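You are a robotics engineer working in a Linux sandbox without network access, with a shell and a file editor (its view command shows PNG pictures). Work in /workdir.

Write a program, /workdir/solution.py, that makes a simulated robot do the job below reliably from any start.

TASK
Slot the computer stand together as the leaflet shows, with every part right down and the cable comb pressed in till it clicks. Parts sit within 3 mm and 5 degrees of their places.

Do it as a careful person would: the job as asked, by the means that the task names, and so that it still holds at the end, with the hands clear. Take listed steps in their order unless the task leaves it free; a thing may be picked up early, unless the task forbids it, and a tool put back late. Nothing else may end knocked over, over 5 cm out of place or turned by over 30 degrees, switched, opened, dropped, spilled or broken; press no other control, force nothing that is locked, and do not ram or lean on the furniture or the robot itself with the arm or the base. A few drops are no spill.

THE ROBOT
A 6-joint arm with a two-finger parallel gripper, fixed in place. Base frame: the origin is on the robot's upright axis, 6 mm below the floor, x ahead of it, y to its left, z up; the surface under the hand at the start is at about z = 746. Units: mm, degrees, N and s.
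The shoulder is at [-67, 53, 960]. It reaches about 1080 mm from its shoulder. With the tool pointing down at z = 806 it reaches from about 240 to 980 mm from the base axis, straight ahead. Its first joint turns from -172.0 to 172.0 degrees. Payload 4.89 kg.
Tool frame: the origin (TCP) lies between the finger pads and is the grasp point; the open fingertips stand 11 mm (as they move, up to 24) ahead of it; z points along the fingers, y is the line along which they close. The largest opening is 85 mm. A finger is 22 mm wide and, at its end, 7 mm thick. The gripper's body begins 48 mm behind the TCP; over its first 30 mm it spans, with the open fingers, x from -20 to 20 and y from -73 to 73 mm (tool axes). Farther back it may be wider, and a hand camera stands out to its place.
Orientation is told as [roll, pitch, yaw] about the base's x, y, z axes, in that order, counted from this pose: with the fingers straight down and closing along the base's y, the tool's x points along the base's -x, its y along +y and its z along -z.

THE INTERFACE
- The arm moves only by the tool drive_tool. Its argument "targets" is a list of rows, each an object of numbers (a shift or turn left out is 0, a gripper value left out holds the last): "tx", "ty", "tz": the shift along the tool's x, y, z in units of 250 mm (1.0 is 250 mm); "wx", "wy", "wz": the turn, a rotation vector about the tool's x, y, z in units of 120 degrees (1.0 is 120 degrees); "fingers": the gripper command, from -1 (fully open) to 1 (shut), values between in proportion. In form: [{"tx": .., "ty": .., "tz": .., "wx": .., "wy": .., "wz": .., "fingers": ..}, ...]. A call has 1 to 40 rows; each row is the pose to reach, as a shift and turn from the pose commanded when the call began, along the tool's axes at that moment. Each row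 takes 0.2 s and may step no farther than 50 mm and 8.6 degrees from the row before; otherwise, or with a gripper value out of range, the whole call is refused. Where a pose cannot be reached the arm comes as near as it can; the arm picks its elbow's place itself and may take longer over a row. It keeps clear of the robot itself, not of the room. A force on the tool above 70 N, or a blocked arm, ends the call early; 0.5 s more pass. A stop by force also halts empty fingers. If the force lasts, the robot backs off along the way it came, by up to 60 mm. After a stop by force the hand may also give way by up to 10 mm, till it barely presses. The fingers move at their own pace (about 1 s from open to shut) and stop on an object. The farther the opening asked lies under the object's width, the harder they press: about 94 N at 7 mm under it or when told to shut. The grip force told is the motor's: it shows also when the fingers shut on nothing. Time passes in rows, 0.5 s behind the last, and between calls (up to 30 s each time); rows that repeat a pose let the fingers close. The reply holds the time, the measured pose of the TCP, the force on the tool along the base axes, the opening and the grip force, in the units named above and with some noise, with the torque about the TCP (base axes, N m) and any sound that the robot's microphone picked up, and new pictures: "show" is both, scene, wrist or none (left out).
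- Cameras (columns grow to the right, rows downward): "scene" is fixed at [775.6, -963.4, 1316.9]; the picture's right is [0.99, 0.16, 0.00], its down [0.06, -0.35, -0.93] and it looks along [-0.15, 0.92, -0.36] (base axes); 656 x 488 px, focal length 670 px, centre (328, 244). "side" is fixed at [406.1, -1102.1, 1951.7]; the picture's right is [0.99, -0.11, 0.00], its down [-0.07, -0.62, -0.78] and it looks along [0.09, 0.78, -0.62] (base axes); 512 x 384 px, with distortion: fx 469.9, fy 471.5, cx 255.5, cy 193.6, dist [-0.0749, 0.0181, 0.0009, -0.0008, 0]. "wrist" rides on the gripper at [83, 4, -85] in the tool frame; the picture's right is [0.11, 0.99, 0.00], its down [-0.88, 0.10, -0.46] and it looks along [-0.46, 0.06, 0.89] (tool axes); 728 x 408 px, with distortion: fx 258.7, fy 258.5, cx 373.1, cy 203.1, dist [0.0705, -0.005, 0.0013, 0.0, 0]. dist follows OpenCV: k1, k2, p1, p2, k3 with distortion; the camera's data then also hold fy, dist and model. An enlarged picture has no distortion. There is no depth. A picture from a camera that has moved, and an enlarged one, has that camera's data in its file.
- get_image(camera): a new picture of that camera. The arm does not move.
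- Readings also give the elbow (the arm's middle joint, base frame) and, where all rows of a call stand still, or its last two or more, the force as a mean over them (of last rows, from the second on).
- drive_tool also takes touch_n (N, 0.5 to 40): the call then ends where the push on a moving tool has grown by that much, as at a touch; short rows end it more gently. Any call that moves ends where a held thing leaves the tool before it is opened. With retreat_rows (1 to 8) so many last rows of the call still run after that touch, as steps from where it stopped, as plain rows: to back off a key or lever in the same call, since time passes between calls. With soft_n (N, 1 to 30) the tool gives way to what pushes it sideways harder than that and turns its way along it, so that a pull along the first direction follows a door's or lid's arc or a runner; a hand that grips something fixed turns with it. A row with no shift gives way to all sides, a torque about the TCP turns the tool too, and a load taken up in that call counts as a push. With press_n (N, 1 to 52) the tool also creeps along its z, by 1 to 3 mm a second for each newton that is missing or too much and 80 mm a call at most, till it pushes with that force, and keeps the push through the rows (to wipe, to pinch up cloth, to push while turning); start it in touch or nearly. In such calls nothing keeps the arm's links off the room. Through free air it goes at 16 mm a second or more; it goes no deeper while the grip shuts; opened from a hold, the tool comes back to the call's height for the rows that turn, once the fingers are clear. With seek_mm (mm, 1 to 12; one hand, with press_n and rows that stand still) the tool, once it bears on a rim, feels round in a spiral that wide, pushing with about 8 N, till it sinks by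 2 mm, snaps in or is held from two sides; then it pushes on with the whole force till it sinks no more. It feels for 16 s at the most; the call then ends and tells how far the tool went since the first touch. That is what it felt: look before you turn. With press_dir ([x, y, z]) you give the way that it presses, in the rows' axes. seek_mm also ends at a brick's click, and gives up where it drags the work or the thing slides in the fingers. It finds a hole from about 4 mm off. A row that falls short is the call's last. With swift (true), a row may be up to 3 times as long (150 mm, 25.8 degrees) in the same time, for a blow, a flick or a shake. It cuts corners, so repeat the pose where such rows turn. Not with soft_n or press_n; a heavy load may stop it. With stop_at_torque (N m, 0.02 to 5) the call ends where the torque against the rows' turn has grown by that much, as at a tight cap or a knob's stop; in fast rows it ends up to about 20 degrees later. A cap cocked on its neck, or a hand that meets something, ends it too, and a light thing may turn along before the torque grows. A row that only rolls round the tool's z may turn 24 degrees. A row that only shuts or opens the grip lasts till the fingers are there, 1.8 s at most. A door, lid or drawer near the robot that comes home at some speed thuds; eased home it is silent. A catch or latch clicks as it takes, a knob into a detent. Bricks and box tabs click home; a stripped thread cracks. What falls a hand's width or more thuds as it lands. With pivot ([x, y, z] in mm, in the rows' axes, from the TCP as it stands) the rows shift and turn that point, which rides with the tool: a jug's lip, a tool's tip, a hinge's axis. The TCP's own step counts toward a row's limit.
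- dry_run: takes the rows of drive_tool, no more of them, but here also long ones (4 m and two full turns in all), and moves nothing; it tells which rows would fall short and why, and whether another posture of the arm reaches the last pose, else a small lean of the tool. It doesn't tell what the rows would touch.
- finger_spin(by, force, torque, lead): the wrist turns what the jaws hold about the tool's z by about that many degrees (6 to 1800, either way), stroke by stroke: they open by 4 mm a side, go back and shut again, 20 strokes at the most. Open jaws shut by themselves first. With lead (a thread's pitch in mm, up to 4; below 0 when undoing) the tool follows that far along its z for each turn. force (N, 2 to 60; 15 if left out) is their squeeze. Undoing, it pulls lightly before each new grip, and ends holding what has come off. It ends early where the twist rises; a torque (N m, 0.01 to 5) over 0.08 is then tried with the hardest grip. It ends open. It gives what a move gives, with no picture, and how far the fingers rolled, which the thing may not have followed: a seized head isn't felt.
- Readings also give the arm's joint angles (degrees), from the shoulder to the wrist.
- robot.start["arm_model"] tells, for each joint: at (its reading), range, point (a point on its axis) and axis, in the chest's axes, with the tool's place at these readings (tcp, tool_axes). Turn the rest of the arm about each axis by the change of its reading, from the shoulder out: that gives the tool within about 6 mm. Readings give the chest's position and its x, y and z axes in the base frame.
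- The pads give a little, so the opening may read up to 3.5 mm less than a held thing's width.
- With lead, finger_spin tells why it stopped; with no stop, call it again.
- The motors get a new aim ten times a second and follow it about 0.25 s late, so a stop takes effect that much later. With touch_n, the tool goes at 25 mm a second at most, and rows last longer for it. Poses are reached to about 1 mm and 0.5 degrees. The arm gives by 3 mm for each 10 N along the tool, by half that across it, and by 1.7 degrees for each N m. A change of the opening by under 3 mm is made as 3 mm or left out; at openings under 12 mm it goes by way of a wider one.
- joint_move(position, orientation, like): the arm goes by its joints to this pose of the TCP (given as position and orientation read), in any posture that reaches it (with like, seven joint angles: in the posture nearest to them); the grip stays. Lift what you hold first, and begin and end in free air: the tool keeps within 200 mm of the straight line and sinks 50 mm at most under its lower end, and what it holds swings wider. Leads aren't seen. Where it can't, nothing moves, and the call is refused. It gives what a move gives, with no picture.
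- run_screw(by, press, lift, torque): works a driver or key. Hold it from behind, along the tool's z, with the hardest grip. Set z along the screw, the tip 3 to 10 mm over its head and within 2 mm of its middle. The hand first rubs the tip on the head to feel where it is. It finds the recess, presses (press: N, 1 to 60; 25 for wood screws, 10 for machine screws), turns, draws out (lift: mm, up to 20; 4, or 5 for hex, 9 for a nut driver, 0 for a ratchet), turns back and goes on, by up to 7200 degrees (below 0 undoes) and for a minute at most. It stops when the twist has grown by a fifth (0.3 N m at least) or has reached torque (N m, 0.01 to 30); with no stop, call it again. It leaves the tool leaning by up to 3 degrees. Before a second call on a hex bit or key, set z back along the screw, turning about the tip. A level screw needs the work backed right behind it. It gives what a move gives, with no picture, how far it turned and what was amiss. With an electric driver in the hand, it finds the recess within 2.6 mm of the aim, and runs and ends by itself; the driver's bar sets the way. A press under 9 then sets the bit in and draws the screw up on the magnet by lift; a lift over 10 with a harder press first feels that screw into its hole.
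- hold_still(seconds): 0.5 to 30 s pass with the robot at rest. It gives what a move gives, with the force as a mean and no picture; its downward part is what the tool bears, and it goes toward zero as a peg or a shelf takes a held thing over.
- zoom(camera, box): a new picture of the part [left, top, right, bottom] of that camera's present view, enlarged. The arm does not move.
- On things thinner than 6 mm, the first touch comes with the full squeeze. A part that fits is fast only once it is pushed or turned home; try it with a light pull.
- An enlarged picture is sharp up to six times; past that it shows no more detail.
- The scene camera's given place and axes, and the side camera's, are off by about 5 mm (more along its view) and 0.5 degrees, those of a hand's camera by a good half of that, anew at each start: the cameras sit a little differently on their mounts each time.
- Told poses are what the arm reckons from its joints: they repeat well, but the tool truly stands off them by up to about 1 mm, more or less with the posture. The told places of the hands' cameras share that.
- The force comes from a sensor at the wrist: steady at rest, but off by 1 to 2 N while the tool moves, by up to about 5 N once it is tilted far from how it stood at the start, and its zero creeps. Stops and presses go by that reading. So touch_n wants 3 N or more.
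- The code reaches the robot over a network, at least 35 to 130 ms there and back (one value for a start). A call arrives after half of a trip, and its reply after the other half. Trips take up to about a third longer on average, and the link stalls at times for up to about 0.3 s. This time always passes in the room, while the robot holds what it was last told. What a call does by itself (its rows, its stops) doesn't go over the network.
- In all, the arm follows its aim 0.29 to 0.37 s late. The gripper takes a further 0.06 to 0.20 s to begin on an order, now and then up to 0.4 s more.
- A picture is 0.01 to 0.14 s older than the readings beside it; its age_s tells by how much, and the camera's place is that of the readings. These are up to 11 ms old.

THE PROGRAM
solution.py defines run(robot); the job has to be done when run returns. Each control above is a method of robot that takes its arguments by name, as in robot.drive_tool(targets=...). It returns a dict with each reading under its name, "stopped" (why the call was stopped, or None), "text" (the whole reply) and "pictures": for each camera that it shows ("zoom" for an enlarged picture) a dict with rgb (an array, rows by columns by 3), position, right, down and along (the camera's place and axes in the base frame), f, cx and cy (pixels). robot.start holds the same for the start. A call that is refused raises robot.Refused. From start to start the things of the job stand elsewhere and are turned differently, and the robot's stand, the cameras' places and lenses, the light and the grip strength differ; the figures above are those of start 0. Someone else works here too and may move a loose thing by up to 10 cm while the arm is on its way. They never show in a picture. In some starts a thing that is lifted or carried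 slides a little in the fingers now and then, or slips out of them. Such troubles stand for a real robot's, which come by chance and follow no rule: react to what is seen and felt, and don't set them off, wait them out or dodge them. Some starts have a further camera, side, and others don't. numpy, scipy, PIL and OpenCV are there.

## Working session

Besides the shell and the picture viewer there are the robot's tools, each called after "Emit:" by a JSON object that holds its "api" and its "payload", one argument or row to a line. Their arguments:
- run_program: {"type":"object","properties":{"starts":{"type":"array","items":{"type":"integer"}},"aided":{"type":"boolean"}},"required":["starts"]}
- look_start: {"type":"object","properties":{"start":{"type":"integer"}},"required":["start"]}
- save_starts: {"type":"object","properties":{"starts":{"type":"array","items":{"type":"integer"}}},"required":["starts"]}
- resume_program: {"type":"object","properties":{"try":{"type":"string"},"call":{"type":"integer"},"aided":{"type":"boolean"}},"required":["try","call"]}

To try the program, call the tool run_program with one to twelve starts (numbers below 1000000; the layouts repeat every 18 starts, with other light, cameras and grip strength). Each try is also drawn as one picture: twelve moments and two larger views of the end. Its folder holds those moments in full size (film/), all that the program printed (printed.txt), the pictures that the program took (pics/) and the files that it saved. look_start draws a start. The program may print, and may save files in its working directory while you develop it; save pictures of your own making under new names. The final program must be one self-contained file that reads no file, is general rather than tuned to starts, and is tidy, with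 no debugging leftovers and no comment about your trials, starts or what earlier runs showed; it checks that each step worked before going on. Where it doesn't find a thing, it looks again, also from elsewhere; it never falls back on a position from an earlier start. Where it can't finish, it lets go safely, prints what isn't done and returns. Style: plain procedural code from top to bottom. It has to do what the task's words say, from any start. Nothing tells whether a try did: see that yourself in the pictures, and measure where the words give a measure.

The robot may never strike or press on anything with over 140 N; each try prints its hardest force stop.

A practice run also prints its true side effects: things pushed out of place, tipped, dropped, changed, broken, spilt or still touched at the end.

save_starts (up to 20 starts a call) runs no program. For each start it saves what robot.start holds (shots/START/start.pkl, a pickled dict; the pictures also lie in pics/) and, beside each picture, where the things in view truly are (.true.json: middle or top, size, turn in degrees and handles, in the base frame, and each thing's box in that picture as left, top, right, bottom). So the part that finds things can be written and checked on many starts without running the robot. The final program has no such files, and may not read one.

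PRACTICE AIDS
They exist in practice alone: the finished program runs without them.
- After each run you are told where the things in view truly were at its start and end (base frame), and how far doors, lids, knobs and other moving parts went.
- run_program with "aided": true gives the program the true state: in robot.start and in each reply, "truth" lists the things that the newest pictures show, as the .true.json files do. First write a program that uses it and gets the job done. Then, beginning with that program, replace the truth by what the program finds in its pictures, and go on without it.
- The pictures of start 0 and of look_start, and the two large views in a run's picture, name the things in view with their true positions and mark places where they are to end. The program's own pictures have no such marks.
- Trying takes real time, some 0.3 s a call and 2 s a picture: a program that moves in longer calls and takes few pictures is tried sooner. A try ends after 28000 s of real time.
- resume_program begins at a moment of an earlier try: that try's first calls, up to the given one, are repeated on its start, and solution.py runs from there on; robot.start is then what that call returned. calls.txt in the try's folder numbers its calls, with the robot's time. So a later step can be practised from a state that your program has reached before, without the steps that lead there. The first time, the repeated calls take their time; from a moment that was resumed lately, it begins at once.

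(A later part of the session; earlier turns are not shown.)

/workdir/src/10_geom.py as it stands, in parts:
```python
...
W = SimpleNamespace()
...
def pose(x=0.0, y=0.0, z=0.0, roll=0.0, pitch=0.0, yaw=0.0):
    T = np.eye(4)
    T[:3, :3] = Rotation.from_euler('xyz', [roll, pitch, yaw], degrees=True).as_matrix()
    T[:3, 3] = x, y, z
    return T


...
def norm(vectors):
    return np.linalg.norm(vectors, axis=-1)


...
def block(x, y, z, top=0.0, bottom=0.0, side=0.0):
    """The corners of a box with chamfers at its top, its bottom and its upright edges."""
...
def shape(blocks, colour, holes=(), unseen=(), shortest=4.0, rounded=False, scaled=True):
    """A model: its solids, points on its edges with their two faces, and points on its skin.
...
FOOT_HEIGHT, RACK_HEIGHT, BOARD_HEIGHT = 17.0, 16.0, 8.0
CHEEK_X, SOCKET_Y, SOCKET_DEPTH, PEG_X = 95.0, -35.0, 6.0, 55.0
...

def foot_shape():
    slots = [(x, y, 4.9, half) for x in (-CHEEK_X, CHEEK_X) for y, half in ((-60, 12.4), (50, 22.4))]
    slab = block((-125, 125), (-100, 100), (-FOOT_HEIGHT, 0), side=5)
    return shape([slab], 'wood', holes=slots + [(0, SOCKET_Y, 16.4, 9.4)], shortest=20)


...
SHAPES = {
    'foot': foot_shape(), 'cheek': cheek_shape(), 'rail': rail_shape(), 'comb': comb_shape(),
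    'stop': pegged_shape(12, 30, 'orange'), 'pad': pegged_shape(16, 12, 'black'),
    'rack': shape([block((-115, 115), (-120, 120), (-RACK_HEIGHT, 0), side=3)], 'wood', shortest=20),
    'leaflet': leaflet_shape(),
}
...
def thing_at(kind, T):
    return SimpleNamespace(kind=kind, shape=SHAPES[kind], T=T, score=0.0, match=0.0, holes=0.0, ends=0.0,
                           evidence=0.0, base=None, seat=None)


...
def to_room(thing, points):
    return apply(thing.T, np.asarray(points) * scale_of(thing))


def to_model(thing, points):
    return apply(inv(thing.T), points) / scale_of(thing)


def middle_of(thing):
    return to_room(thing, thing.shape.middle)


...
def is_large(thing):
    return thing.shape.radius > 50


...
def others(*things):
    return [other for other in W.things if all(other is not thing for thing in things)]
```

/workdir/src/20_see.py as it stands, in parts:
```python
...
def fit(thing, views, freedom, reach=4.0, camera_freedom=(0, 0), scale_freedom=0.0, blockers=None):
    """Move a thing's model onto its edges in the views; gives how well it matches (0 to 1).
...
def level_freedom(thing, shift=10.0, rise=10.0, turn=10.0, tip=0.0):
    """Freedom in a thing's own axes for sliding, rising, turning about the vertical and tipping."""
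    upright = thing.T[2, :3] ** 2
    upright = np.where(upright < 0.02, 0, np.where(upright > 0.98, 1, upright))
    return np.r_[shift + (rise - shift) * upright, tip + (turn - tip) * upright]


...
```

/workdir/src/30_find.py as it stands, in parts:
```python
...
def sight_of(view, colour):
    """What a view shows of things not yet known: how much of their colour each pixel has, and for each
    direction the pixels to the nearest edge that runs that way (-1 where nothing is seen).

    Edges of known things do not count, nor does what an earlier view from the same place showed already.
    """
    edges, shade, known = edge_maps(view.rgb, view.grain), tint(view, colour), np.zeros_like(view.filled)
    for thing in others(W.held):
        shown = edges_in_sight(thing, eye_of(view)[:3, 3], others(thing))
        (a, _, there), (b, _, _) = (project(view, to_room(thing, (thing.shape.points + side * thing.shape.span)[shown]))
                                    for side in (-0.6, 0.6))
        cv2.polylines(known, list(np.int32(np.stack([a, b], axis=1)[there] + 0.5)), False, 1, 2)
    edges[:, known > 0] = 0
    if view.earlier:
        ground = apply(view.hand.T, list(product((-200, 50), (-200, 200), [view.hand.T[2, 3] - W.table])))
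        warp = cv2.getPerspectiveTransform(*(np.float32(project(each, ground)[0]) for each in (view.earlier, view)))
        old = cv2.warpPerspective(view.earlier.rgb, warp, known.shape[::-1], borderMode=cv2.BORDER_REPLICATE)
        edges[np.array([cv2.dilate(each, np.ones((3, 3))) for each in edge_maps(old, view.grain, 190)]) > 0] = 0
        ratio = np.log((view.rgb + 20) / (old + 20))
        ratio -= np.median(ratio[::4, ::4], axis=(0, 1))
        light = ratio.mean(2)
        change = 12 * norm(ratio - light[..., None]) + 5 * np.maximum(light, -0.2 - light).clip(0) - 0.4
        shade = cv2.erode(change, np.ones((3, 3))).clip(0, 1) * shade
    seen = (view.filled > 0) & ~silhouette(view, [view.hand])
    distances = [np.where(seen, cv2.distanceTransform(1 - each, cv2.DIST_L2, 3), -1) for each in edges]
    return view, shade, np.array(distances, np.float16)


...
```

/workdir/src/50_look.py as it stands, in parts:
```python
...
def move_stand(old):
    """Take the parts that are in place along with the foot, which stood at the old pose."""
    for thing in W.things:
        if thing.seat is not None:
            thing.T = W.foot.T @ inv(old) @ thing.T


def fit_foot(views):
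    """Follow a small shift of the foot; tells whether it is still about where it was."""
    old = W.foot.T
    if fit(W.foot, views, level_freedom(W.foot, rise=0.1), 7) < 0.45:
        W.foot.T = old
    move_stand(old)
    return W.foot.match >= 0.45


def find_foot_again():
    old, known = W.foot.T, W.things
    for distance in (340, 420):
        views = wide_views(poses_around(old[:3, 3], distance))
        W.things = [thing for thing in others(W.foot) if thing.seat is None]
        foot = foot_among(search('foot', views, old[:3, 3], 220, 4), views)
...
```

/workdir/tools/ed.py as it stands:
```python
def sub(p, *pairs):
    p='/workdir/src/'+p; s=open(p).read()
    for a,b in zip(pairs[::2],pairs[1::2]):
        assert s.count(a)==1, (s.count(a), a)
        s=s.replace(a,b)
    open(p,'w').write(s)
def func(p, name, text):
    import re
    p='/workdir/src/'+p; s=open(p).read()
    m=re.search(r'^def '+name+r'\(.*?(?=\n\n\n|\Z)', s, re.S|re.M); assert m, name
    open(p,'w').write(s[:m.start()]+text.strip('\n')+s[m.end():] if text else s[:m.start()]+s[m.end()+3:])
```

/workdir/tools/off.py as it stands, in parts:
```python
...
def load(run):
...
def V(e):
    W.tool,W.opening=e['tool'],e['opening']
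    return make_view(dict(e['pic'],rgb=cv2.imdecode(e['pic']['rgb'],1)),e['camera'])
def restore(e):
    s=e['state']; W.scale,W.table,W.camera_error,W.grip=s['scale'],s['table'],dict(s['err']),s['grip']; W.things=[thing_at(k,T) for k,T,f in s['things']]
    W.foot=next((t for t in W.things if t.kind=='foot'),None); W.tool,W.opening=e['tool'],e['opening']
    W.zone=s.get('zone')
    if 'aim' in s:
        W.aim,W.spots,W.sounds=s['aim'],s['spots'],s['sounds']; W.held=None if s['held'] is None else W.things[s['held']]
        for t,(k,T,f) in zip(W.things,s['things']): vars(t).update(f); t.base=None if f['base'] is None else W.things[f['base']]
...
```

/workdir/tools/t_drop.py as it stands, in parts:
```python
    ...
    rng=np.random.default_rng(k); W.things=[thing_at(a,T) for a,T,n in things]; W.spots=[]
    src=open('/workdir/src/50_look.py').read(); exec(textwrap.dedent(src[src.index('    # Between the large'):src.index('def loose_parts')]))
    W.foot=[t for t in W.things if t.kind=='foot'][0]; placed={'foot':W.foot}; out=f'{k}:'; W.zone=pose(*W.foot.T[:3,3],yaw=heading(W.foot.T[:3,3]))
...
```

View /workdir/v/a.png

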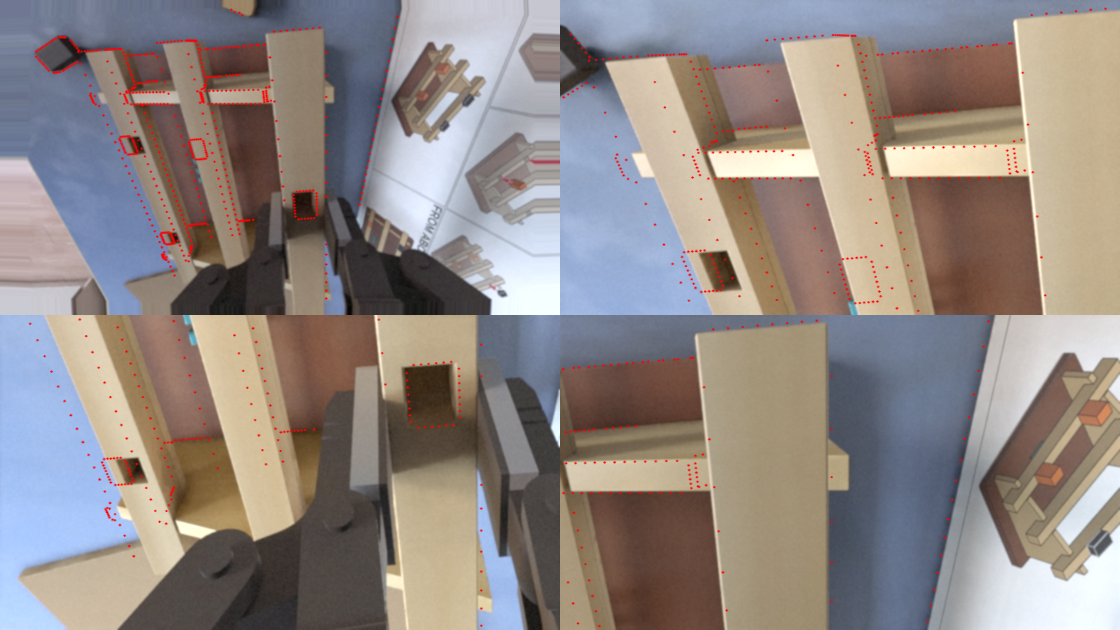

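```bash
cd /workdir && cat > /tmp/e.py <<'E'
exec(open('tools/ed.py').read())
func('10_geom.py','foot_shape','''
def foot_shape(load=()):
    slots = [(x, y, 4.9, half) for x in (-CHEEK_X, CHEEK_X) for y, half in ((-60, 12.4), (50, 22.4))]
    slab = block((-125, 125), (-100, 100), (-FOOT_HEIGHT, 0), side=5)
    return shape([slab, *load], 'wood', holes=slots + [(0, SOCKET_Y, 16.4, 9.4)], shortest=19)
''')
func('50_look.py','fit_foot','''
def fit_foot(views):
    """Follow a small shift of the foot, first with all that stands on it; tells whether it is still there."""
    old, parts = W.foot.T, [thing for thing in W.things if thing.base is W.foot and is_large(thing)]
    SHAPES['stand'] = foot_shape([to_model(W.foot, to_room(part, hull.points))
                                  for part in parts for hull in part.shape.hulls])
    stand = thing_at('stand', old)
    fit(stand, views, level_freedom(stand, rise=0.1), 7, blockers=others(W.foot, *parts))
    W.foot.T = stand.T
    if fit(W.foot, views, level_freedom(stand, 0.5, 0.1, 0.3), 2) < 0.45:
        W.foot.T = old
    move_stand(old)
    return W.foot.match >= 0.45
''')
sub('30_find.py','cv2.distanceTransform(1 - each, cv2.DIST_L2, 3), -1)','cv2.distanceTransform(1 - each, cv2.DIST_L2, 3).clip(0, 999), -1)')
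E
python3 /tmp/e.py; for k in comb cheek rail stop pad; do echo -n "$k z: "; cat runs/037_*/dbg.txt | grep "offset_of $k" | sed -E 's/.*\[//' | awk '{printf "%s ",$3}'; echo; done
cat > tools/t_foot.py <<'E'
exec(open('/workdir/tools/off.py').read())
from itertools import groupby
for run in sys.argv[1:]:
    L=load(run); out=[]; E=[]
    for tag,g in groupby(L,key=lambda e:e['tag']):
        g=list(g)
        if not (tag.endswith('measure_seat') or tag.endswith('offset_of')): continue
        g=g[:6]; views=[V(e) for e in g]; tr=[t for e in g for t in e['truth'] or [] if t['name']=='stand foot'][-1]['centre']
        r=[]
        for new in (0,1):
          for sh in (0,4):
            restore(g[-1]); W.foot.shape=SHAPES['foot']; old=W.foot.T; W.foot.T=old@pose(sh,-sh); move_stand(old)
            if new: fit_foot(views)
            else: fit(W.foot, views, level_freedom(W.foot, rise=0.1), 7)
            r+=[norm((middle_of(W.foot)-tr)[:2]),W.foot.match]
        E.append(r)
    E=np.array(E); print(run,'rms',np.sqrt((E[:,::2]**2).mean(0)),'max',E[:,::2].max(0),'minmatch',E[:,1::2].min(0),flush=True)
E
(python3 tools/t_foot.py runs/037_start{16,15,2} > /tmp/d1.txt 2>&1 &); python3 tools/t_foot.py runs/037_start{1,4,6}; sleep 20; cat /tmp/d1.txt
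```

```text
comb z: -1.8 -1.6 0.3 -1.3 -1.3 -1.4 -0.3 
cheek z: 0.1 0.5 0.4 -0.4 0.1 0.1 -0.4 -0.4 -0.1 0. 0.7 0.4 
rail z: 0.3 0.4 0.3 0.3 0.3 0.3 -0.1 -1.5 1.3 1. 0. -1.3 0.5 0.5 0. 0.1 0.6 0.4 0.2 0.3 2. 0.7 -0.9 -0.3 -0.5 -1.1 -1.5 2. -0.7 -1.2 -0.4 -1.5 -0.1 0.1 -0.1 -0.7 -0.5 0.1 -0. -0.4 0.3 1. 0.5 1. 0.3 0.5 
stop z: -0.3 -0.1 -2.4 -2.3 -1.8 -0.4 0.1 -0.2 -0.6 -1. -0.4 -0.4 
pad z: 0. 0.1 -0.3 -0.2 0.1 -0.1 -0.1 -1.6 -0.3 -0. 0.5 -0.5 
runs/037_start1 rms [1.11 2.17 1.14 1.18] max [1.96 6.96 1.89 1.74] minmatch [0.66 0.36 0.66 0.59]
runs/037_start4 rms [0.94 1.76 0.96 1.  ] max [1.7  4.41 1.63 2.12] minmatch [0.64 0.6  0.6  0.68]
runs/037_start6 rms [2.2  2.42 2.18 2.21] max [2.8  4.85 2.76 2.97] minmatch [0.57 0.58 0.57 0.58]
runs/037_start16 rms [1.51 3.73 1.48 2.78] max [ 5.9  10.4   5.9  10.72] minmatch [0.68 0.08 0.03 0.01]
runs/037_start15 rms [0.89 1.31 0.92 0.94] max [1.25 3.18 1.51 1.67] minmatch [0.54 0.54 0.72 0.64]
runs/037_start2 rms [1.02 1.47 1.26 1.96] max [1.74 3.34 3.31 5.35] minmatch [0.58 0.   0.62 0.  ]
```

```bash
cd /workdir && sed -i "s/^        E.append(r)/        E.append(r)\n        if max(r[4::2])>3 or min(r[5::2])<0.5: print(g[-1]['n'],tag[-12:],np.array(r))/" tools/t_foot.py; (python3 tools/t_foot.py runs/037_start2 > /tmp/d1.txt 2>&1 &); python3 tools/t_foot.py runs/037_start16; sleep 10; cat /tmp/d1.txt; cat tools/sh2.py
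```

```text
337 measure_seat [5.9  0.94 5.9  0.89 0.45 0.94 6.57 0.01]
358 ll/offset_of [ 1.22  0.78 10.4   0.08  5.9   0.03 10.72  0.07]
539 measure_seat [0.49 0.74 0.32 0.52 0.42 0.75 0.35 0.46]
runs/037_start16 rms [1.51 3.73 1.48 2.78] max [ 5.9  10.4   5.9  10.72] minmatch [0.68 0.08 0.03 0.01]
339 ll/offset_of [1.37 0.81 1.87 0.79 3.31 0.79 1.98 0.73]
428 measure_seat [1.3  0.65 0.91 0.   1.24 0.65 4.33 0.  ]
567 ll/offset_of [1.25 0.58 0.64 0.69 1.03 0.62 5.35 0.55]
runs/037_start2 rms [1.02 1.47 1.26 1.96] max [1.74 3.34 3.31 5.35] minmatch [0.58 0.   0.62 0.  ]
exec(open('/workdir/tools/off.py').read())
# usage: sh2.py run:n[r] ... : pictures from several runs, 2 per row
ims=[]; cur=None
for a in sys.argv[1:]:
    r,n=a.split(':')
    if r!=cur: L=load('/workdir/runs/'+r); cur=r
    raw=n.endswith('r'); n=int(n.rstrip('r'))
    i=min(range(len(L)),key=lambda i:abs(L[i]['n']-n)); j=next((j for j in range(i,len(L)) if L[j]['tag']!=L[i]['tag']),i)
    restore(L[j]); v=V(L[i]); print(r,L[i]['n'],L[i]['tag']); ims.append(cv2.resize(draw(v,[] if raw else W.things),(560,315)))
if len(ims)%2 and len(ims)>1: ims.append(0*ims[0])
cv2.imwrite('/workdir/v/a.png',np.vstack([np.hstack(ims[k:k+2]) for k in range(0,len(ims),2)]))
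```

```bash
cd /workdir && cat > /tmp/e.py <<'E'
exec(open('tools/ed.py').read())
func('50_look.py','fit_foot','''
def fit_foot(views):
    """Follow a small shift of the foot, first with all that stands on it; tells whether it is still there."""
    old, parts = W.foot.T, [thing for thing in W.things if thing.base is W.foot and is_large(thing)]
    SHAPES['stand'] = foot_shape([to_model(W.foot, to_room(part, hull.points))
                                  for part in parts for hull in part.shape.hulls])
    guesses = [thing_at('stand', old @ pose(x, y)) for x, y in ((0, 0), (4, 4), (4, -4), (-4, 4), (-4, -4))]
    for guess in guesses:
        fit(guess, views, level_freedom(guess, 5, 0.1, 3), 3, blockers=others(W.foot, *parts))
    W.foot.T = max(guesses, key=lambda guess: guess.match - 0.004 * norm((guess.T - old)[:2, 3])).T
    W.G=guesses
    if fit(W.foot, views, level_freedom(W.foot, 0.3, 0.1, 0.2), 1.5) < 0.45:
        W.foot.T = old
    move_stand(old)
    return W.foot.match >= 0.45
''')
E
python3 /tmp/e.py; sed -i "s/for new in (0,1):/for new in (1,):/; s/for sh in (0,4):/for sh in (0,3,6):/; s/if max(r\[4::2\])>3 or min(r\[5::2\])<0.5: print(g\[-1\]\['n'\],tag\[-12:\],np.array(r))/if max(r[::2])>3 or min(r[1::2])<0.5: print(g[-1]['n'],tag[-12:],np.array(r),np.array([g.match for g in W.G]))/" tools/t_foot.py; (python3 tools/t_foot.py runs/037_start{2,15} > /tmp/d1.txt 2>&1 &); time python3 tools/t_foot.py runs/037_start{16,1}; sleep 30; cat /tmp/d1.txt
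```

```text
275 ll/offset_of [1.22 0.94 1.49 0.93 9.6  0.1 ] [0.17 0.22 0.08 0.31 0.13]
337 measure_seat [0.44 0.94 0.45 0.88 9.35 0.03] [0.21 0.49 0.16 0.44 0.17]
358 ll/offset_of [ 5.9   0.06  9.43  0.01 13.38  0.08] [0.11 0.19 0.19 0.17 0.19]
403 measure_seat [0.31 0.87 0.32 0.89 9.38 0.  ] [0.22 0.55 0.23 0.49 0.17]
422 ll/offset_of [0.76 0.69 0.8  0.69 1.24 0.5 ] [0.16 0.6  0.11 0.62 0.12]
539 measure_seat [0.4  0.75 0.37 0.55 8.33 0.45] [0.19 0.51 0.19 0.78 0.33]
runs/037_start16 rms [1.48 2.16 4.81] max [ 5.9   9.43 13.38] minmatch [0.06 0.01 0.  ]
304 measure_seat [0.79 0.7  3.15 0.39 7.39 0.38] [0.2  0.62 0.24 0.75 0.34]
323 ll/offset_of [1.46 0.66 1.45 0.62 8.61 0.43] [0.18 0.61 0.14 0.78 0.19]
runs/037_start1 rms [1.14 1.34 2.76] max [1.9  3.15 8.61] minmatch [0.66 0.39 0.38]
339 ll/offset_of [3.31 0.79 3.27 0.8  3.27 0.72] [0.22 0.56 0.21 0.74 0.25]
428 measure_seat [0.5  0.61 2.92 0.   7.16 0.  ] [0.22 0.65 0.26 0.79 0.32]
446 ll/offset_of [2.34 0.73 1.94 0.66 1.95 0.48] [0.31 0.58 0.19 0.73 0.21]
runs/037_start2 rms [1.33 1.5  2.09] max [3.31 3.27 7.16] minmatch [0.61 0.   0.  ]
runs/037_start15 rms [1.24 1.21 1.23] max [2.77 2.69 2.78] minmatch [0.56 0.59 0.52]
real	0m53.151s
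user	0m52.716s
sys	0m0.167s
```

```bash
cd /workdir && ls && wc -l src/*.py && cat tools/final.sh tools/b.sh
```

```text
__pycache__
dev
pics
runs
shots
solution.py
src
src_ctx3
start0
tools
v
  265 src/10_geom.py
  204 src/20_see.py
  216 src/30_find.py
  185 src/40_move.py
  289 src/50_look.py
  300 src/60_hold.py
  253 src/70_main.py
 1712 total
cd /workdir && cat src/*.py > solution.py && python3 -m py_compile solution.py && wc -l solution.py
cd /workdir && cat src/*.py dev/hooks.py $1 > solution.py && python3 -m py_compile solution.py && (python3 -m pyflakes solution.py 2>/dev/null; true)
```

```bash
cd /workdir && cat src/10_geom.py src/20_see.py
```

```text
"""Slot the computer stand together: comb, cheeks, plain rail, slotted rails, front stops, rest pads.

Every thing is a set of convex blocks whose edges are matched to the pictures. Poses are 4 x 4
matrices in the base frame; units are mm, degrees and N.
"""
import re
from itertools import product
from types import SimpleNamespace

import cv2
import numpy as np
from scipy.spatial import ConvexHull, KDTree
from scipy.spatial.transform import Rotation

# What is known so far: the robot, the arm's pose, the cameras' errors, the kit's scale, the things.
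W = SimpleNamespace()


class Setback(Exception):
    """A move did not do what it was meant to; the step can be tried again."""


class GiveUp(Exception):
    """The step cannot be done."""


# ---------------------------------------------------------------- poses

def pose(x=0.0, y=0.0, z=0.0, roll=0.0, pitch=0.0, yaw=0.0):
    T = np.eye(4)
    T[:3, :3] = Rotation.from_euler('xyz', [roll, pitch, yaw], degrees=True).as_matrix()
    T[:3, 3] = x, y, z
    return T


def from_step(step):
    """The pose for a shift and a rotation vector in degrees."""
    T = np.eye(4)
    T[:3, :3] = Rotation.from_rotvec(step[3:], degrees=True).as_matrix()
    T[:3, 3] = step[:3]
    return T


def step_between(A, B):
    """The shift and rotation vector that lead from A to B, in the axes of A."""
    T = inv(A) @ B
    return np.r_[T[:3, 3], Rotation.from_matrix(T[:3, :3]).as_rotvec(degrees=True)]


def inv(T):
    return np.linalg.inv(T)


def apply(T, points):
    return np.asarray(points) @ T[:3, :3].T + T[:3, 3]


def norm(vectors):
    return np.linalg.norm(vectors, axis=-1)


def unit(vectors):
    return vectors / (norm(vectors)[..., None] + 1e-12)


def wrap(angle):
    return (angle + 180.0) % 360.0 - 180.0


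def heading(vector):
    return np.degrees(np.arctan2(vector[1], vector[0]))


def raised(T, height):
    return pose(z=height) @ T


def lean_of(T):
    """The angle between a thing's z and the vertical."""
    return np.degrees(np.arccos(np.clip(T[2, 2], -1, 1)))


FINGERS_DOWN = pose(pitch=180)


# ---------------------------------------------------------------- shapes

def block(x, y, z, top=0.0, bottom=0.0, side=0.0):
    """The corners of a box with chamfers at its top, its bottom and its upright edges."""
    corners = []
    for height, inset in ((z[0], bottom), (z[0] + bottom, 0), (z[1] - top, 0), (z[1], top)):
        for a, b in ((max(inset, side), inset), (inset, max(inset, side))):
            corners += product((x[0] + a, x[1] - a), (y[0] + b, y[1] - b), [height])
    return np.unique(np.array(corners, float), axis=0)


def plate(outline, half):
    """The corners of a plate with this outline in x and z."""
    return np.array([(x, y, z) for x, z in outline for y in (-half, half)], float)


def gap_to(solids, points):
    """How far each point is outside the solids at least (below 0 inside)."""
    return np.min([(points @ planes[:, :-1].T + planes[:, -1]).max(-1) for planes in solids], axis=0)


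def shape(blocks, colour, holes=(), unseen=(), shortest=4.0, rounded=False, scaled=True):
    """A model: its solids, points on its edges with their two faces, and points on its skin.

    Holes are (x, y, half length, half width) in the plane z = 0. Unseen blocks give no edges.
    Of a rounded model only the outline shows as an edge.
    """
    hulls = [ConvexHull(corners) for corners in [*blocks, *unseen]]
    solids = [np.unique(hull.equations.round(6), axis=0) for hull in hulls]
    lines, skin = [], []
    for index, hull in enumerate(hulls):
        for i, j in ((i, j) for i, near in enumerate(hull.neighbors) for j in near if i < j):
            faces = hull.equations[[i, j], :3]
            a, b = hull.points[np.intersect1d(hull.simplices[i], hull.simplices[j])]
            skin += list(np.linspace(a, b, 2 + int(norm(b - a) / (3.5 if norm(b - a) < 23 else 8))))
            if faces[0] @ faces[1] < 0.99 and index < len(blocks) and norm(b - a) >= shortest:
                lines.append((a, b, faces[0], faces[1], 0))
    for x, y, dx, dy in holes:
        rim = np.array([(x - dx, y - dy, 0), (x + dx, y - dy, 0), (x + dx, y + dy, 0), (x - dx, y + dy, 0)])
        lines += [(rim[k - 1], rim[k], (0, 0, 1), (0, 0, 1), 1) for k in range(4)]
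    rows = []
    for a, b, face1, face2, hole in lines:
        count = int(2 * np.sqrt(norm(b - a)))
        span = (b - a) / (count + 1)
        rows += [np.r_[a + span * (k + 1), span, face1, face2, hole] for k in range(count)]
    rows = np.array(rows).reshape(-1, 13)
    # Where two blocks join there is no edge: one of its faces lies against the other block.
    for own, other in ((6, 9), (9, 6)):
        face, beside = rows[:, own:own + 3], rows[:, other:other + 3]
        inward = -unit(beside - face * np.sum(face * beside, axis=1, keepdims=True))
        rows = rows[gap_to(solids, rows[:, :3] + 0.1 * face + 0.3 * inward) > 0]
    skin = np.unique(np.round(skin, 1), axis=0)
    return SimpleNamespace(
        solids=solids, hulls=hulls, skin=skin, colour=colour, rounded=rounded, scaled=scaled,
        middle=(skin.min(0) + skin.max(0)) / 2, radius=norm(np.ptp(skin, axis=0)) / 2,
        points=rows[:, :3], span=rows[:, 3:6], along=unit(rows[:, 3:6]), face1=rows[:, 6:9], face2=rows[:, 9:12],
        hole=rows[:, 12] > 0, end=(np.abs(rows[:, 3]) < 0.5) & (rows[:, 12] == 0))


# The kit at scale 1. Each part's x is its length, and it is gripped across its y. The plane z = 0 is
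# the top of the foot, the rack and a rail, the shoulder of a cheek, stop or pad, and the comb's sole.
FOOT_HEIGHT, RACK_HEIGHT, BOARD_HEIGHT = 17.0, 16.0, 8.0
CHEEK_X, SOCKET_Y, SOCKET_DEPTH, PEG_X = 95.0, -35.0, 6.0, 55.0
NOTCH_X, NOTCH_FLOOR, SLOPE = 68.0, 63.2, 0.342


def cheek_shape():
    blocks = [block((x - 10.4, x + 10.4), (-4.5, 4.5), (0, NOTCH_FLOOR + SLOPE * x))
              for x in (-NOTCH_X, 0, NOTCH_X)]
    for left, right in ((-92, -78.4), (-57.6, -10.4), (10.4, 57.6), (78.4, 92)):
        outline = []
        for x, inward in ((left, 1), (right, -1)):
            cut = 0.0 if abs(x) == 92 else 1.8
            rim = x + inward * cut
            outline += [(x, 0), (x, 75 + SLOPE * x - 1.3 * cut), (rim, 75 + SLOPE * rim)]
        blocks.append(plate(outline, 4.5))
    tabs = [block(x, (-4.5, 4.5), (-11, 0), bottom=2) for x in ((-72, -48), (28, 72))]
    return shape(blocks, 'wood', unseen=tabs)


def rail_shape():
    feet = [block(x, (-10, 10), (-24, -16), bottom=2) for x in ((-130, -99.7), (-90.3, 90.3), (99.7, 130))]
    blocks = [block((-130, 130), (-10, 10), (-16, 0))] + feet
    return shape(blocks, 'wood', holes=[(x, 0, 8.4, 5.4) for x in (-PEG_X, PEG_X)], shortest=5.5)


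def pegged_shape(half, height, colour):
    body = block((-half, half), (-10, 10), (0, height), 1.2, 1.2, 1.2)
    return shape([body, block((-8, 8), (-5, 5), (-10, 0), bottom=1.6)], colour, rounded=True)


def comb_shape():
    teeth = [block((x - 3.65, x + 3.65), (-9, 9), (12, 20), top=1) for x in (-12.35, 0, 12.35)]
    return shape([block((-16, 16), (-9, 9), (0, 12), bottom=1.6)] + teeth, 'teal', rounded=True)


def foot_shape(load=()):
    slots = [(x, y, 4.9, half) for x in (-CHEEK_X, CHEEK_X) for y, half in ((-60, 12.4), (50, 22.4))]
    slab = block((-125, 125), (-100, 100), (-FOOT_HEIGHT, 0), side=5)
    return shape([slab, *load], 'wood', holes=slots + [(0, SOCKET_Y, 16.4, 9.4)], shortest=19)


def leaflet_shape():
    sheet = plate([(0, 1.5), (2.6, 0), (154.6, 263.5), (152, 265)], 210)
    prop = plate([(20, 0), (193, 0), (193, 3), (120, 200)], 170)
    return shape([sheet], 'white', unseen=[prop], scaled=False)


SHAPES = {
    'foot': foot_shape(), 'cheek': cheek_shape(), 'rail': rail_shape(), 'comb': comb_shape(),
    'stop': pegged_shape(12, 30, 'orange'), 'pad': pegged_shape(16, 12, 'black'),
    'rack': shape([block((-115, 115), (-120, 120), (-RACK_HEIGHT, 0), side=3)], 'wood', shortest=20),
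    'leaflet': leaflet_shape(),
}
KIT = {'rack': 1, 'cheek': 2, 'rail': 3, 'stop': 2, 'comb': 1, 'pad': 2}


def fingertip(opening):
    """How far the fingertips stand ahead of the TCP; they swing on 57 mm links."""
    return np.sqrt(57.0 ** 2 - (opening / 2 - 6) ** 2) - 33.1


def hand_at(T, opening):
    """The gripper with its camera, as a thing."""
    kind = f'hand {opening:.0f}'
    if kind not in SHAPES:
        y, tip = round(opening) / 2, fingertip(opening)
        pad = block((-11, 11), (y, y + 7), (tip - 37, tip))
        back = np.r_[block((-8, 8), (y + 6, y + 12), (tip - 7, tip - 6)),
                     block((-8, 8), (y + 6, y + 14), (tip - 38, tip - 14))]
        links = np.r_[block((-15, 15), (y, y + 29), (tip - 46, tip - 37)),
                      block((-20, 20), (6, 58 + y / 3), (-80, -62 + y / 4))]
        body = np.r_[block((-20, 20), (-20, 20), (-49, -48)), block((-39, 39), (-42, 42), (-150, -80))]
        rest = [back, back * [1, -1, 1], links, links * [1, -1, 1], body,
                block((-64, -38), (-20, 20), (-145, -85)), block((-48, 48), (-48, 48), (-290, -150), side=25)]
        SHAPES[kind] = shape([pad, pad * [1, -1, 1]], None, unseen=rest, scaled=False)
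        camera = shape([block((-22, 32), (-22, 22), (-40, 12))], None).skin + W.mount[:3, 3]
        SHAPES[kind].skin = np.r_[SHAPES[kind].skin, camera]
    return thing_at(kind, T)


def thing_at(kind, T):
    return SimpleNamespace(kind=kind, shape=SHAPES[kind], T=T, score=0.0, match=0.0, holes=0.0, ends=0.0,
                           evidence=0.0, base=None, seat=None)


def scale_of(thing):
    return W.scale if thing.shape.scaled else 1.0


def to_room(thing, points):
    return apply(thing.T, np.asarray(points) * scale_of(thing))


def to_model(thing, points):
    return apply(inv(thing.T), points) / scale_of(thing)


def middle_of(thing):
    return to_room(thing, thing.shape.middle)


def turned(thing, turn):
    """A copy of the thing, turned about its middle by this rotation vector in its own axes."""
    middle = pose(*thing.shape.middle * scale_of(thing))
    return thing_at(thing.kind, thing.T @ middle @ from_step(np.r_[0, 0, 0, turn]) @ inv(middle))


def is_large(thing):
    return thing.shape.radius > 50


def is_plate(thing):
    return thing.kind in ('foot', 'rack')


def others(*things):
    return [other for other in W.things if all(other is not thing for thing in things)]


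# ---------------------------------------------------------------- pictures

def told_pose(picture):
    T = np.eye(4)
    axes = np.c_[picture['right'], picture['down'], picture['along']]
    T[:3, :3], T[:3, 3] = Rotation.from_matrix(axes).as_matrix(), picture['position']
    return T


def lens_of(picture):
    """The camera matrix, for pixels counted from the middle of the first one."""
    return np.array([[picture['f'], 0, picture['cx'] - 0.5],
                     [0, picture.get('fy', picture['f']), picture['cy'] - 0.5], [0, 0, 1]])


def make_view(picture, camera):
    """A picture without distortion, with its camera, its grain and the hand as it stood."""
    K, rgb = lens_of(picture), np.asarray(picture['rgb'], np.float32)
    # A much enlarged picture is shrunk again, which evens out its grain.
    shrink = 2 if K[0, 0] > 740 else 1
    rgb = cv2.resize(rgb, None, fx=1 / shrink, fy=1 / shrink, interpolation=cv2.INTER_AREA)
    K[:2] = (K[:2] + [0, 0, 0.5]) / shrink - [0, 0, 0.5]
    filled = np.ones(rgb.shape[:2], np.uint8)
    if picture.get('dist') is not None:
        maps = cv2.initUndistortRectifyMap(K, np.array(picture['dist'], float), None, K,
                                           rgb.shape[1::-1], cv2.CV_32F)
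        rgb = cv2.remap(rgb, *maps, cv2.INTER_CUBIC, borderMode=cv2.BORDER_REPLICATE)
        filled = cv2.remap(filled, *maps, cv2.INTER_NEAREST)
    filled = cv2.erode(filled, np.ones((9, 9), np.uint8), borderValue=0)
    rgb = cv2.GaussianBlur(rgb.clip(0, 255), (0, 0), 0.8)
    grain = max(0.4, float(np.median(norm(rgb[:, 2:] - rgb[:, :-2]))) / 2)
    return SimpleNamespace(rgb=rgb, filled=filled, K=K, told=told_pose(picture), camera=camera, grain=grain,
                           hand=hand_at(W.tool, W.opening), earlier=None)


def eye_of(view):
    return view.told @ W.camera_error[view.camera]


def pixel_index(view, pixels):
    """Rows and columns of these pixels, kept inside the picture."""
    return tuple((pixels[..., 1 - k].clip(0, view.filled.shape[k] - 1) + 0.5).astype(int) for k in (0, 1))


def project(view, points):
    """Pixels of these points, their places in the camera's axes, and whether the picture has them."""
    local = apply(inv(eye_of(view)), points)
    pixels = local[..., :2] / np.maximum(local[..., 2:], 1) * view.K.diagonal()[:2] + view.K[:2, 2]
    return pixels, local, (local[..., 2] > 20) & (view.filled[pixel_index(view, pixels)] > 0)


def hidden(points, eye, things, swell):
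    """Whether one of these things, swollen by so much, lies between the eye and each point."""
    covered = np.zeros(len(points), bool)
    for thing in things:
        starts, end = to_model(thing, points), to_model(thing, eye)
        for planes in thing.shape.solids:
            at_start = starts @ planes[:, :3].T + planes[:, 3] - swell
            change = planes[:, :3] @ end + planes[:, 3] - swell - at_start
            crossing = -at_start / np.where(change == 0, 1e-9, change)
            enters = np.where(change < 0, crossing, 0).max(1).clip(0)
            covered |= enters < np.where(change >= 0, crossing, 1).min(1).clip(None, 1)
    return covered


def edges_in_sight(thing, eye, blockers):
    """Which of a thing's edge points show from this eye."""
    model = thing.shape
    toward = unit(to_model(thing, eye) - model.points)
    front1, front2 = (np.sum(toward * face, axis=1) > 0.5 * model.hole for face in (model.face1, model.face2))
    shown = np.flatnonzero(front1 ^ front2 if model.rounded else front1 | front2)
    shown = shown[~hidden(to_room(thing, model.points[shown]), eye, [thing], -0.05)]
    points = to_room(thing, model.points[shown])
    return shown[~hidden(points + 2.5 * unit(eye - points), eye, blockers, 0.7)]


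def wide_view():
    return make_view(W.robot.get_image(camera='wrist')['pictures']['wrist'], 'wrist')


def zoomed_views(points, times, count, camera='wrist'):
    """Up to count enlarged pictures that together show as many of these points as they can."""
    lens = W.robot.start['pictures'][camera]
    eye = (W.tool @ W.mount if camera == 'wrist' else told_pose(lens)) @ W.camera_error[camera]
    local = apply(inv(eye), points)
    local = local[local[:, 2] > 0.6 * norm(local[:, :2])]
    if not len(local):
        return []
    distortion = np.zeros(5) if lens.get('dist') is None else np.array(lens['dist'], float)
    pixels = cv2.projectPoints(local, np.zeros(3), np.zeros(3), lens_of(lens), distortion)[0][:, 0]
    size = np.array(np.shape(lens['rgb'])[1::-1], float)
    pixels, half, views = pixels[np.all((pixels > 0) & (pixels < size), axis=1)], size / times / 2, []
    enough = 0.04 * len(pixels)
    centres = np.array(list(product(*np.linspace(half, size - half, 41).T)))
    while len(views) < count and len(pixels) > enough:
        reach = (np.abs(pixels - centres[:, None]) / half).max(-1)
        best = np.argmax(np.sum((reach < 0.95) * (2 - reach ** 4), axis=1))
        if np.sum(reach[best] < 0.95) <= enough:
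            break
        box = np.r_[centres[best] - half, centres[best] + half].clip(0, np.tile(size, 2))
        reply = W.robot.zoom(camera=camera, box=box.tolist())
        views.append(make_view(reply['pictures']['zoom'], camera))
        pixels = pixels[reach[best] >= 0.95]
    return views


# ---------------------------------------------------------------- fitting a model to pictures

def edge_offsets(thing, view, shown, reach):
    """Look across each shown edge, within about reach mm, for where the picture has it.

    Gives the offsets in mm (NaN where there is no edge), the size of a pixel there, the points,
    and the direction in which each offset is measured.
    """
    points = to_room(thing, thing.shape.points[shown])
    along = thing.shape.along[shown] @ thing.T[:3, :3].T
    across = unit(np.cross(along, points - eye_of(view)[:3, 3]))
    pixels = project(view, points)[0]
    tangent = unit(project(view, points + along)[0] - pixels)
    normal = tangent[:, ::-1] * [-1, 1]
    mm = 1 / np.sum((project(view, points + across)[0] - pixels) * normal, axis=1)
    width = np.maximum(reach / np.abs(mm), 2.0)
    steps = np.arange(-int(width.max()) - 3, int(width.max()) + 4)
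    line = pixels[:, None] + steps[:, None] * normal[:, None]
    profile = np.mean([cv2.remap(view.rgb, (line + k * tangent[:, None]).astype(np.float32), None,
                                 cv2.INTER_LINEAR, borderMode=cv2.BORDER_REPLICATE)
                       for k in (-2.4, -1.2, 0, 1.2, 2.4)], axis=0)
    slope = norm(profile[:, 2:] - profile[:, :-2]) / 2
    left, mid, right, steps = slope[:, :-2], slope[:, 1:-1], slope[:, 2:], steps[2:-2]
    peak = (mid >= left) & (mid > right) & (mid > 1.8 * view.grain + 0.004 * norm(profile[:, 2:-2]))
    merit = peak * (np.abs(steps) <= width[:, None]) * np.sqrt(mid) * np.exp(-(steps / width[:, None]) ** 2)
    best = np.arange(len(points)), merit.argmax(1)
    fraction = (left[best] - right[best]) / (2 * (left[best] - 2 * mid[best] + right[best]) - 1e-6)
    return np.where(merit[best] > 0, (steps[best[1]] + fraction) * mm, np.nan), np.abs(mm), points, across


def fit(thing, views, freedom, reach=4.0, camera_freedom=(0, 0), scale_freedom=0.0, blockers=None):
    """Move a thing's model onto its edges in the views; gives how well it matches (0 to 1).

    Also noted: how well its holes and its ends match, and the sum of the evidence for this pose.
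    Freedom says by how much it may be off along and about its own axes; the camera's place and
    turn and the kit's scale are fitted too where they are given freedom.
    """
    blockers = others(thing) if blockers is None else blockers
    spread = np.r_[freedom, np.repeat(camera_freedom, 3), scale_freedom] + 1e-6
    total, sighted = np.zeros(13), None
    thing.match, thing.holes, thing.ends, thing.evidence = 0.0, 0.0, 0.0, -np.inf
    for window in np.geomspace(reach, 0.7, 7):
        if sighted is None or np.abs(step_between(sighted, thing.T)).max() > 1.5:
            sighted = thing.T
            in_sight = [edges_in_sight(thing, eye_of(view)[:3, 3], blockers + [view.hand]) for view in views]
        rows = []
        for view, shown in zip(views, in_sight):
            shown = shown[project(view, to_room(thing, thing.shape.points[shown]))[2]]
            if len(shown):
                offset, mm, points, across = edge_offsets(thing, view, shown, window)
                effects = [sign * np.c_[across @ T[:3, :3],
                                        np.radians(np.cross(points - T[:3, 3], across)) @ T[:3, :3]]
                           for sign, T in ((1, thing.T), (-1, eye_of(view)))]
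                growth = np.sum((points - thing.T[:3, 3]) * across, axis=1)
                rows.append(np.c_[effects[0], effects[1], growth, offset, mm, thing.shape.hole[shown],
                                  thing.shape.end[shown]])
        if sum(map(len, rows)) < 12:
            return 0.0
        rows = np.concatenate(rows)
        found = ~np.isnan(rows[:, 13])
        effect, offset, mm, hole = rows[:, :13], np.nan_to_num(rows[:, 13]), rows[:, 14], rows[:, 15] > 0
        change = np.zeros(13)
        for tolerance in (0.6, 0.4, 0.25, 0.25):
            miss = (offset - effect @ change) / np.maximum(tolerance * window, 0.5 * mm)
            weight = found / (1 + miss ** 2) ** 2 / (0.3 ** 2 + mm ** 2)
            change = np.linalg.solve(effect.T * weight @ effect + np.diag(spread ** -2),
                                     effect.T @ (weight * offset) - total / spread ** 2)
        total += change
        thing.T = thing.T @ from_step(change[:6])
        W.camera_error[views[0].camera] = W.camera_error[views[0].camera] @ from_step(change[6:12])
        W.scale *= 1 + change[12]
    agrees = found * np.exp(-((offset - effect @ change) / (0.45 + 0.5 * mm)) ** 2)
    thing.match = agrees[~hole].sum() / (np.sum(~hole) + 3)
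    thing.holes = agrees[hole].sum() / (np.sum(hole) + 3)
    thing.ends = (agrees @ rows[:, 16] + 1) / (rows[:, 16].sum() + 2)
    # A tilted pose needs more proof than a level one. A rail's ends and notches tell the most.
    doubt = 0.6 + 0.08 * (np.abs(thing.T[2, :3]).max() < 0.9999) - 0.3 * rows[:, 16] * (thing.kind == 'rail')
    thing.evidence = np.sum((agrees - doubt)[~hole]) + max(0, np.sum(agrees[hole] - 0.35))
    return thing.match


def level_freedom(thing, shift=10.0, rise=10.0, turn=10.0, tip=0.0):
    """Freedom in a thing's own axes for sliding, rising, turning about the vertical and tipping."""
    upright = thing.T[2, :3] ** 2
    upright = np.where(upright < 0.02, 0, np.where(upright > 0.98, 1, upright))
    return np.r_[shift + (rise - shift) * upright, tip + (turn - tip) * upright]


def close_views(thing, count):
    """Enlarged pictures of a thing from where the hand is, as large as count of them allow."""
    eye = W.tool @ W.mount
    shown = edges_in_sight(thing, eye[:3, 3], others(thing) + [hand_at(W.tool, W.opening)])
    shown = np.repeat(shown, 1 + 5 * thing.shape.end[shown] * (thing.kind == 'rail'))
    distance = norm(middle_of(thing) - eye[:3, 3])
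    times = np.clip(0.8 * count ** 0.75 * distance / (thing.shape.radius + 12), 1.7, 5)
    return zoomed_views(to_room(thing, thing.shape.points[shown]), times, count)
```

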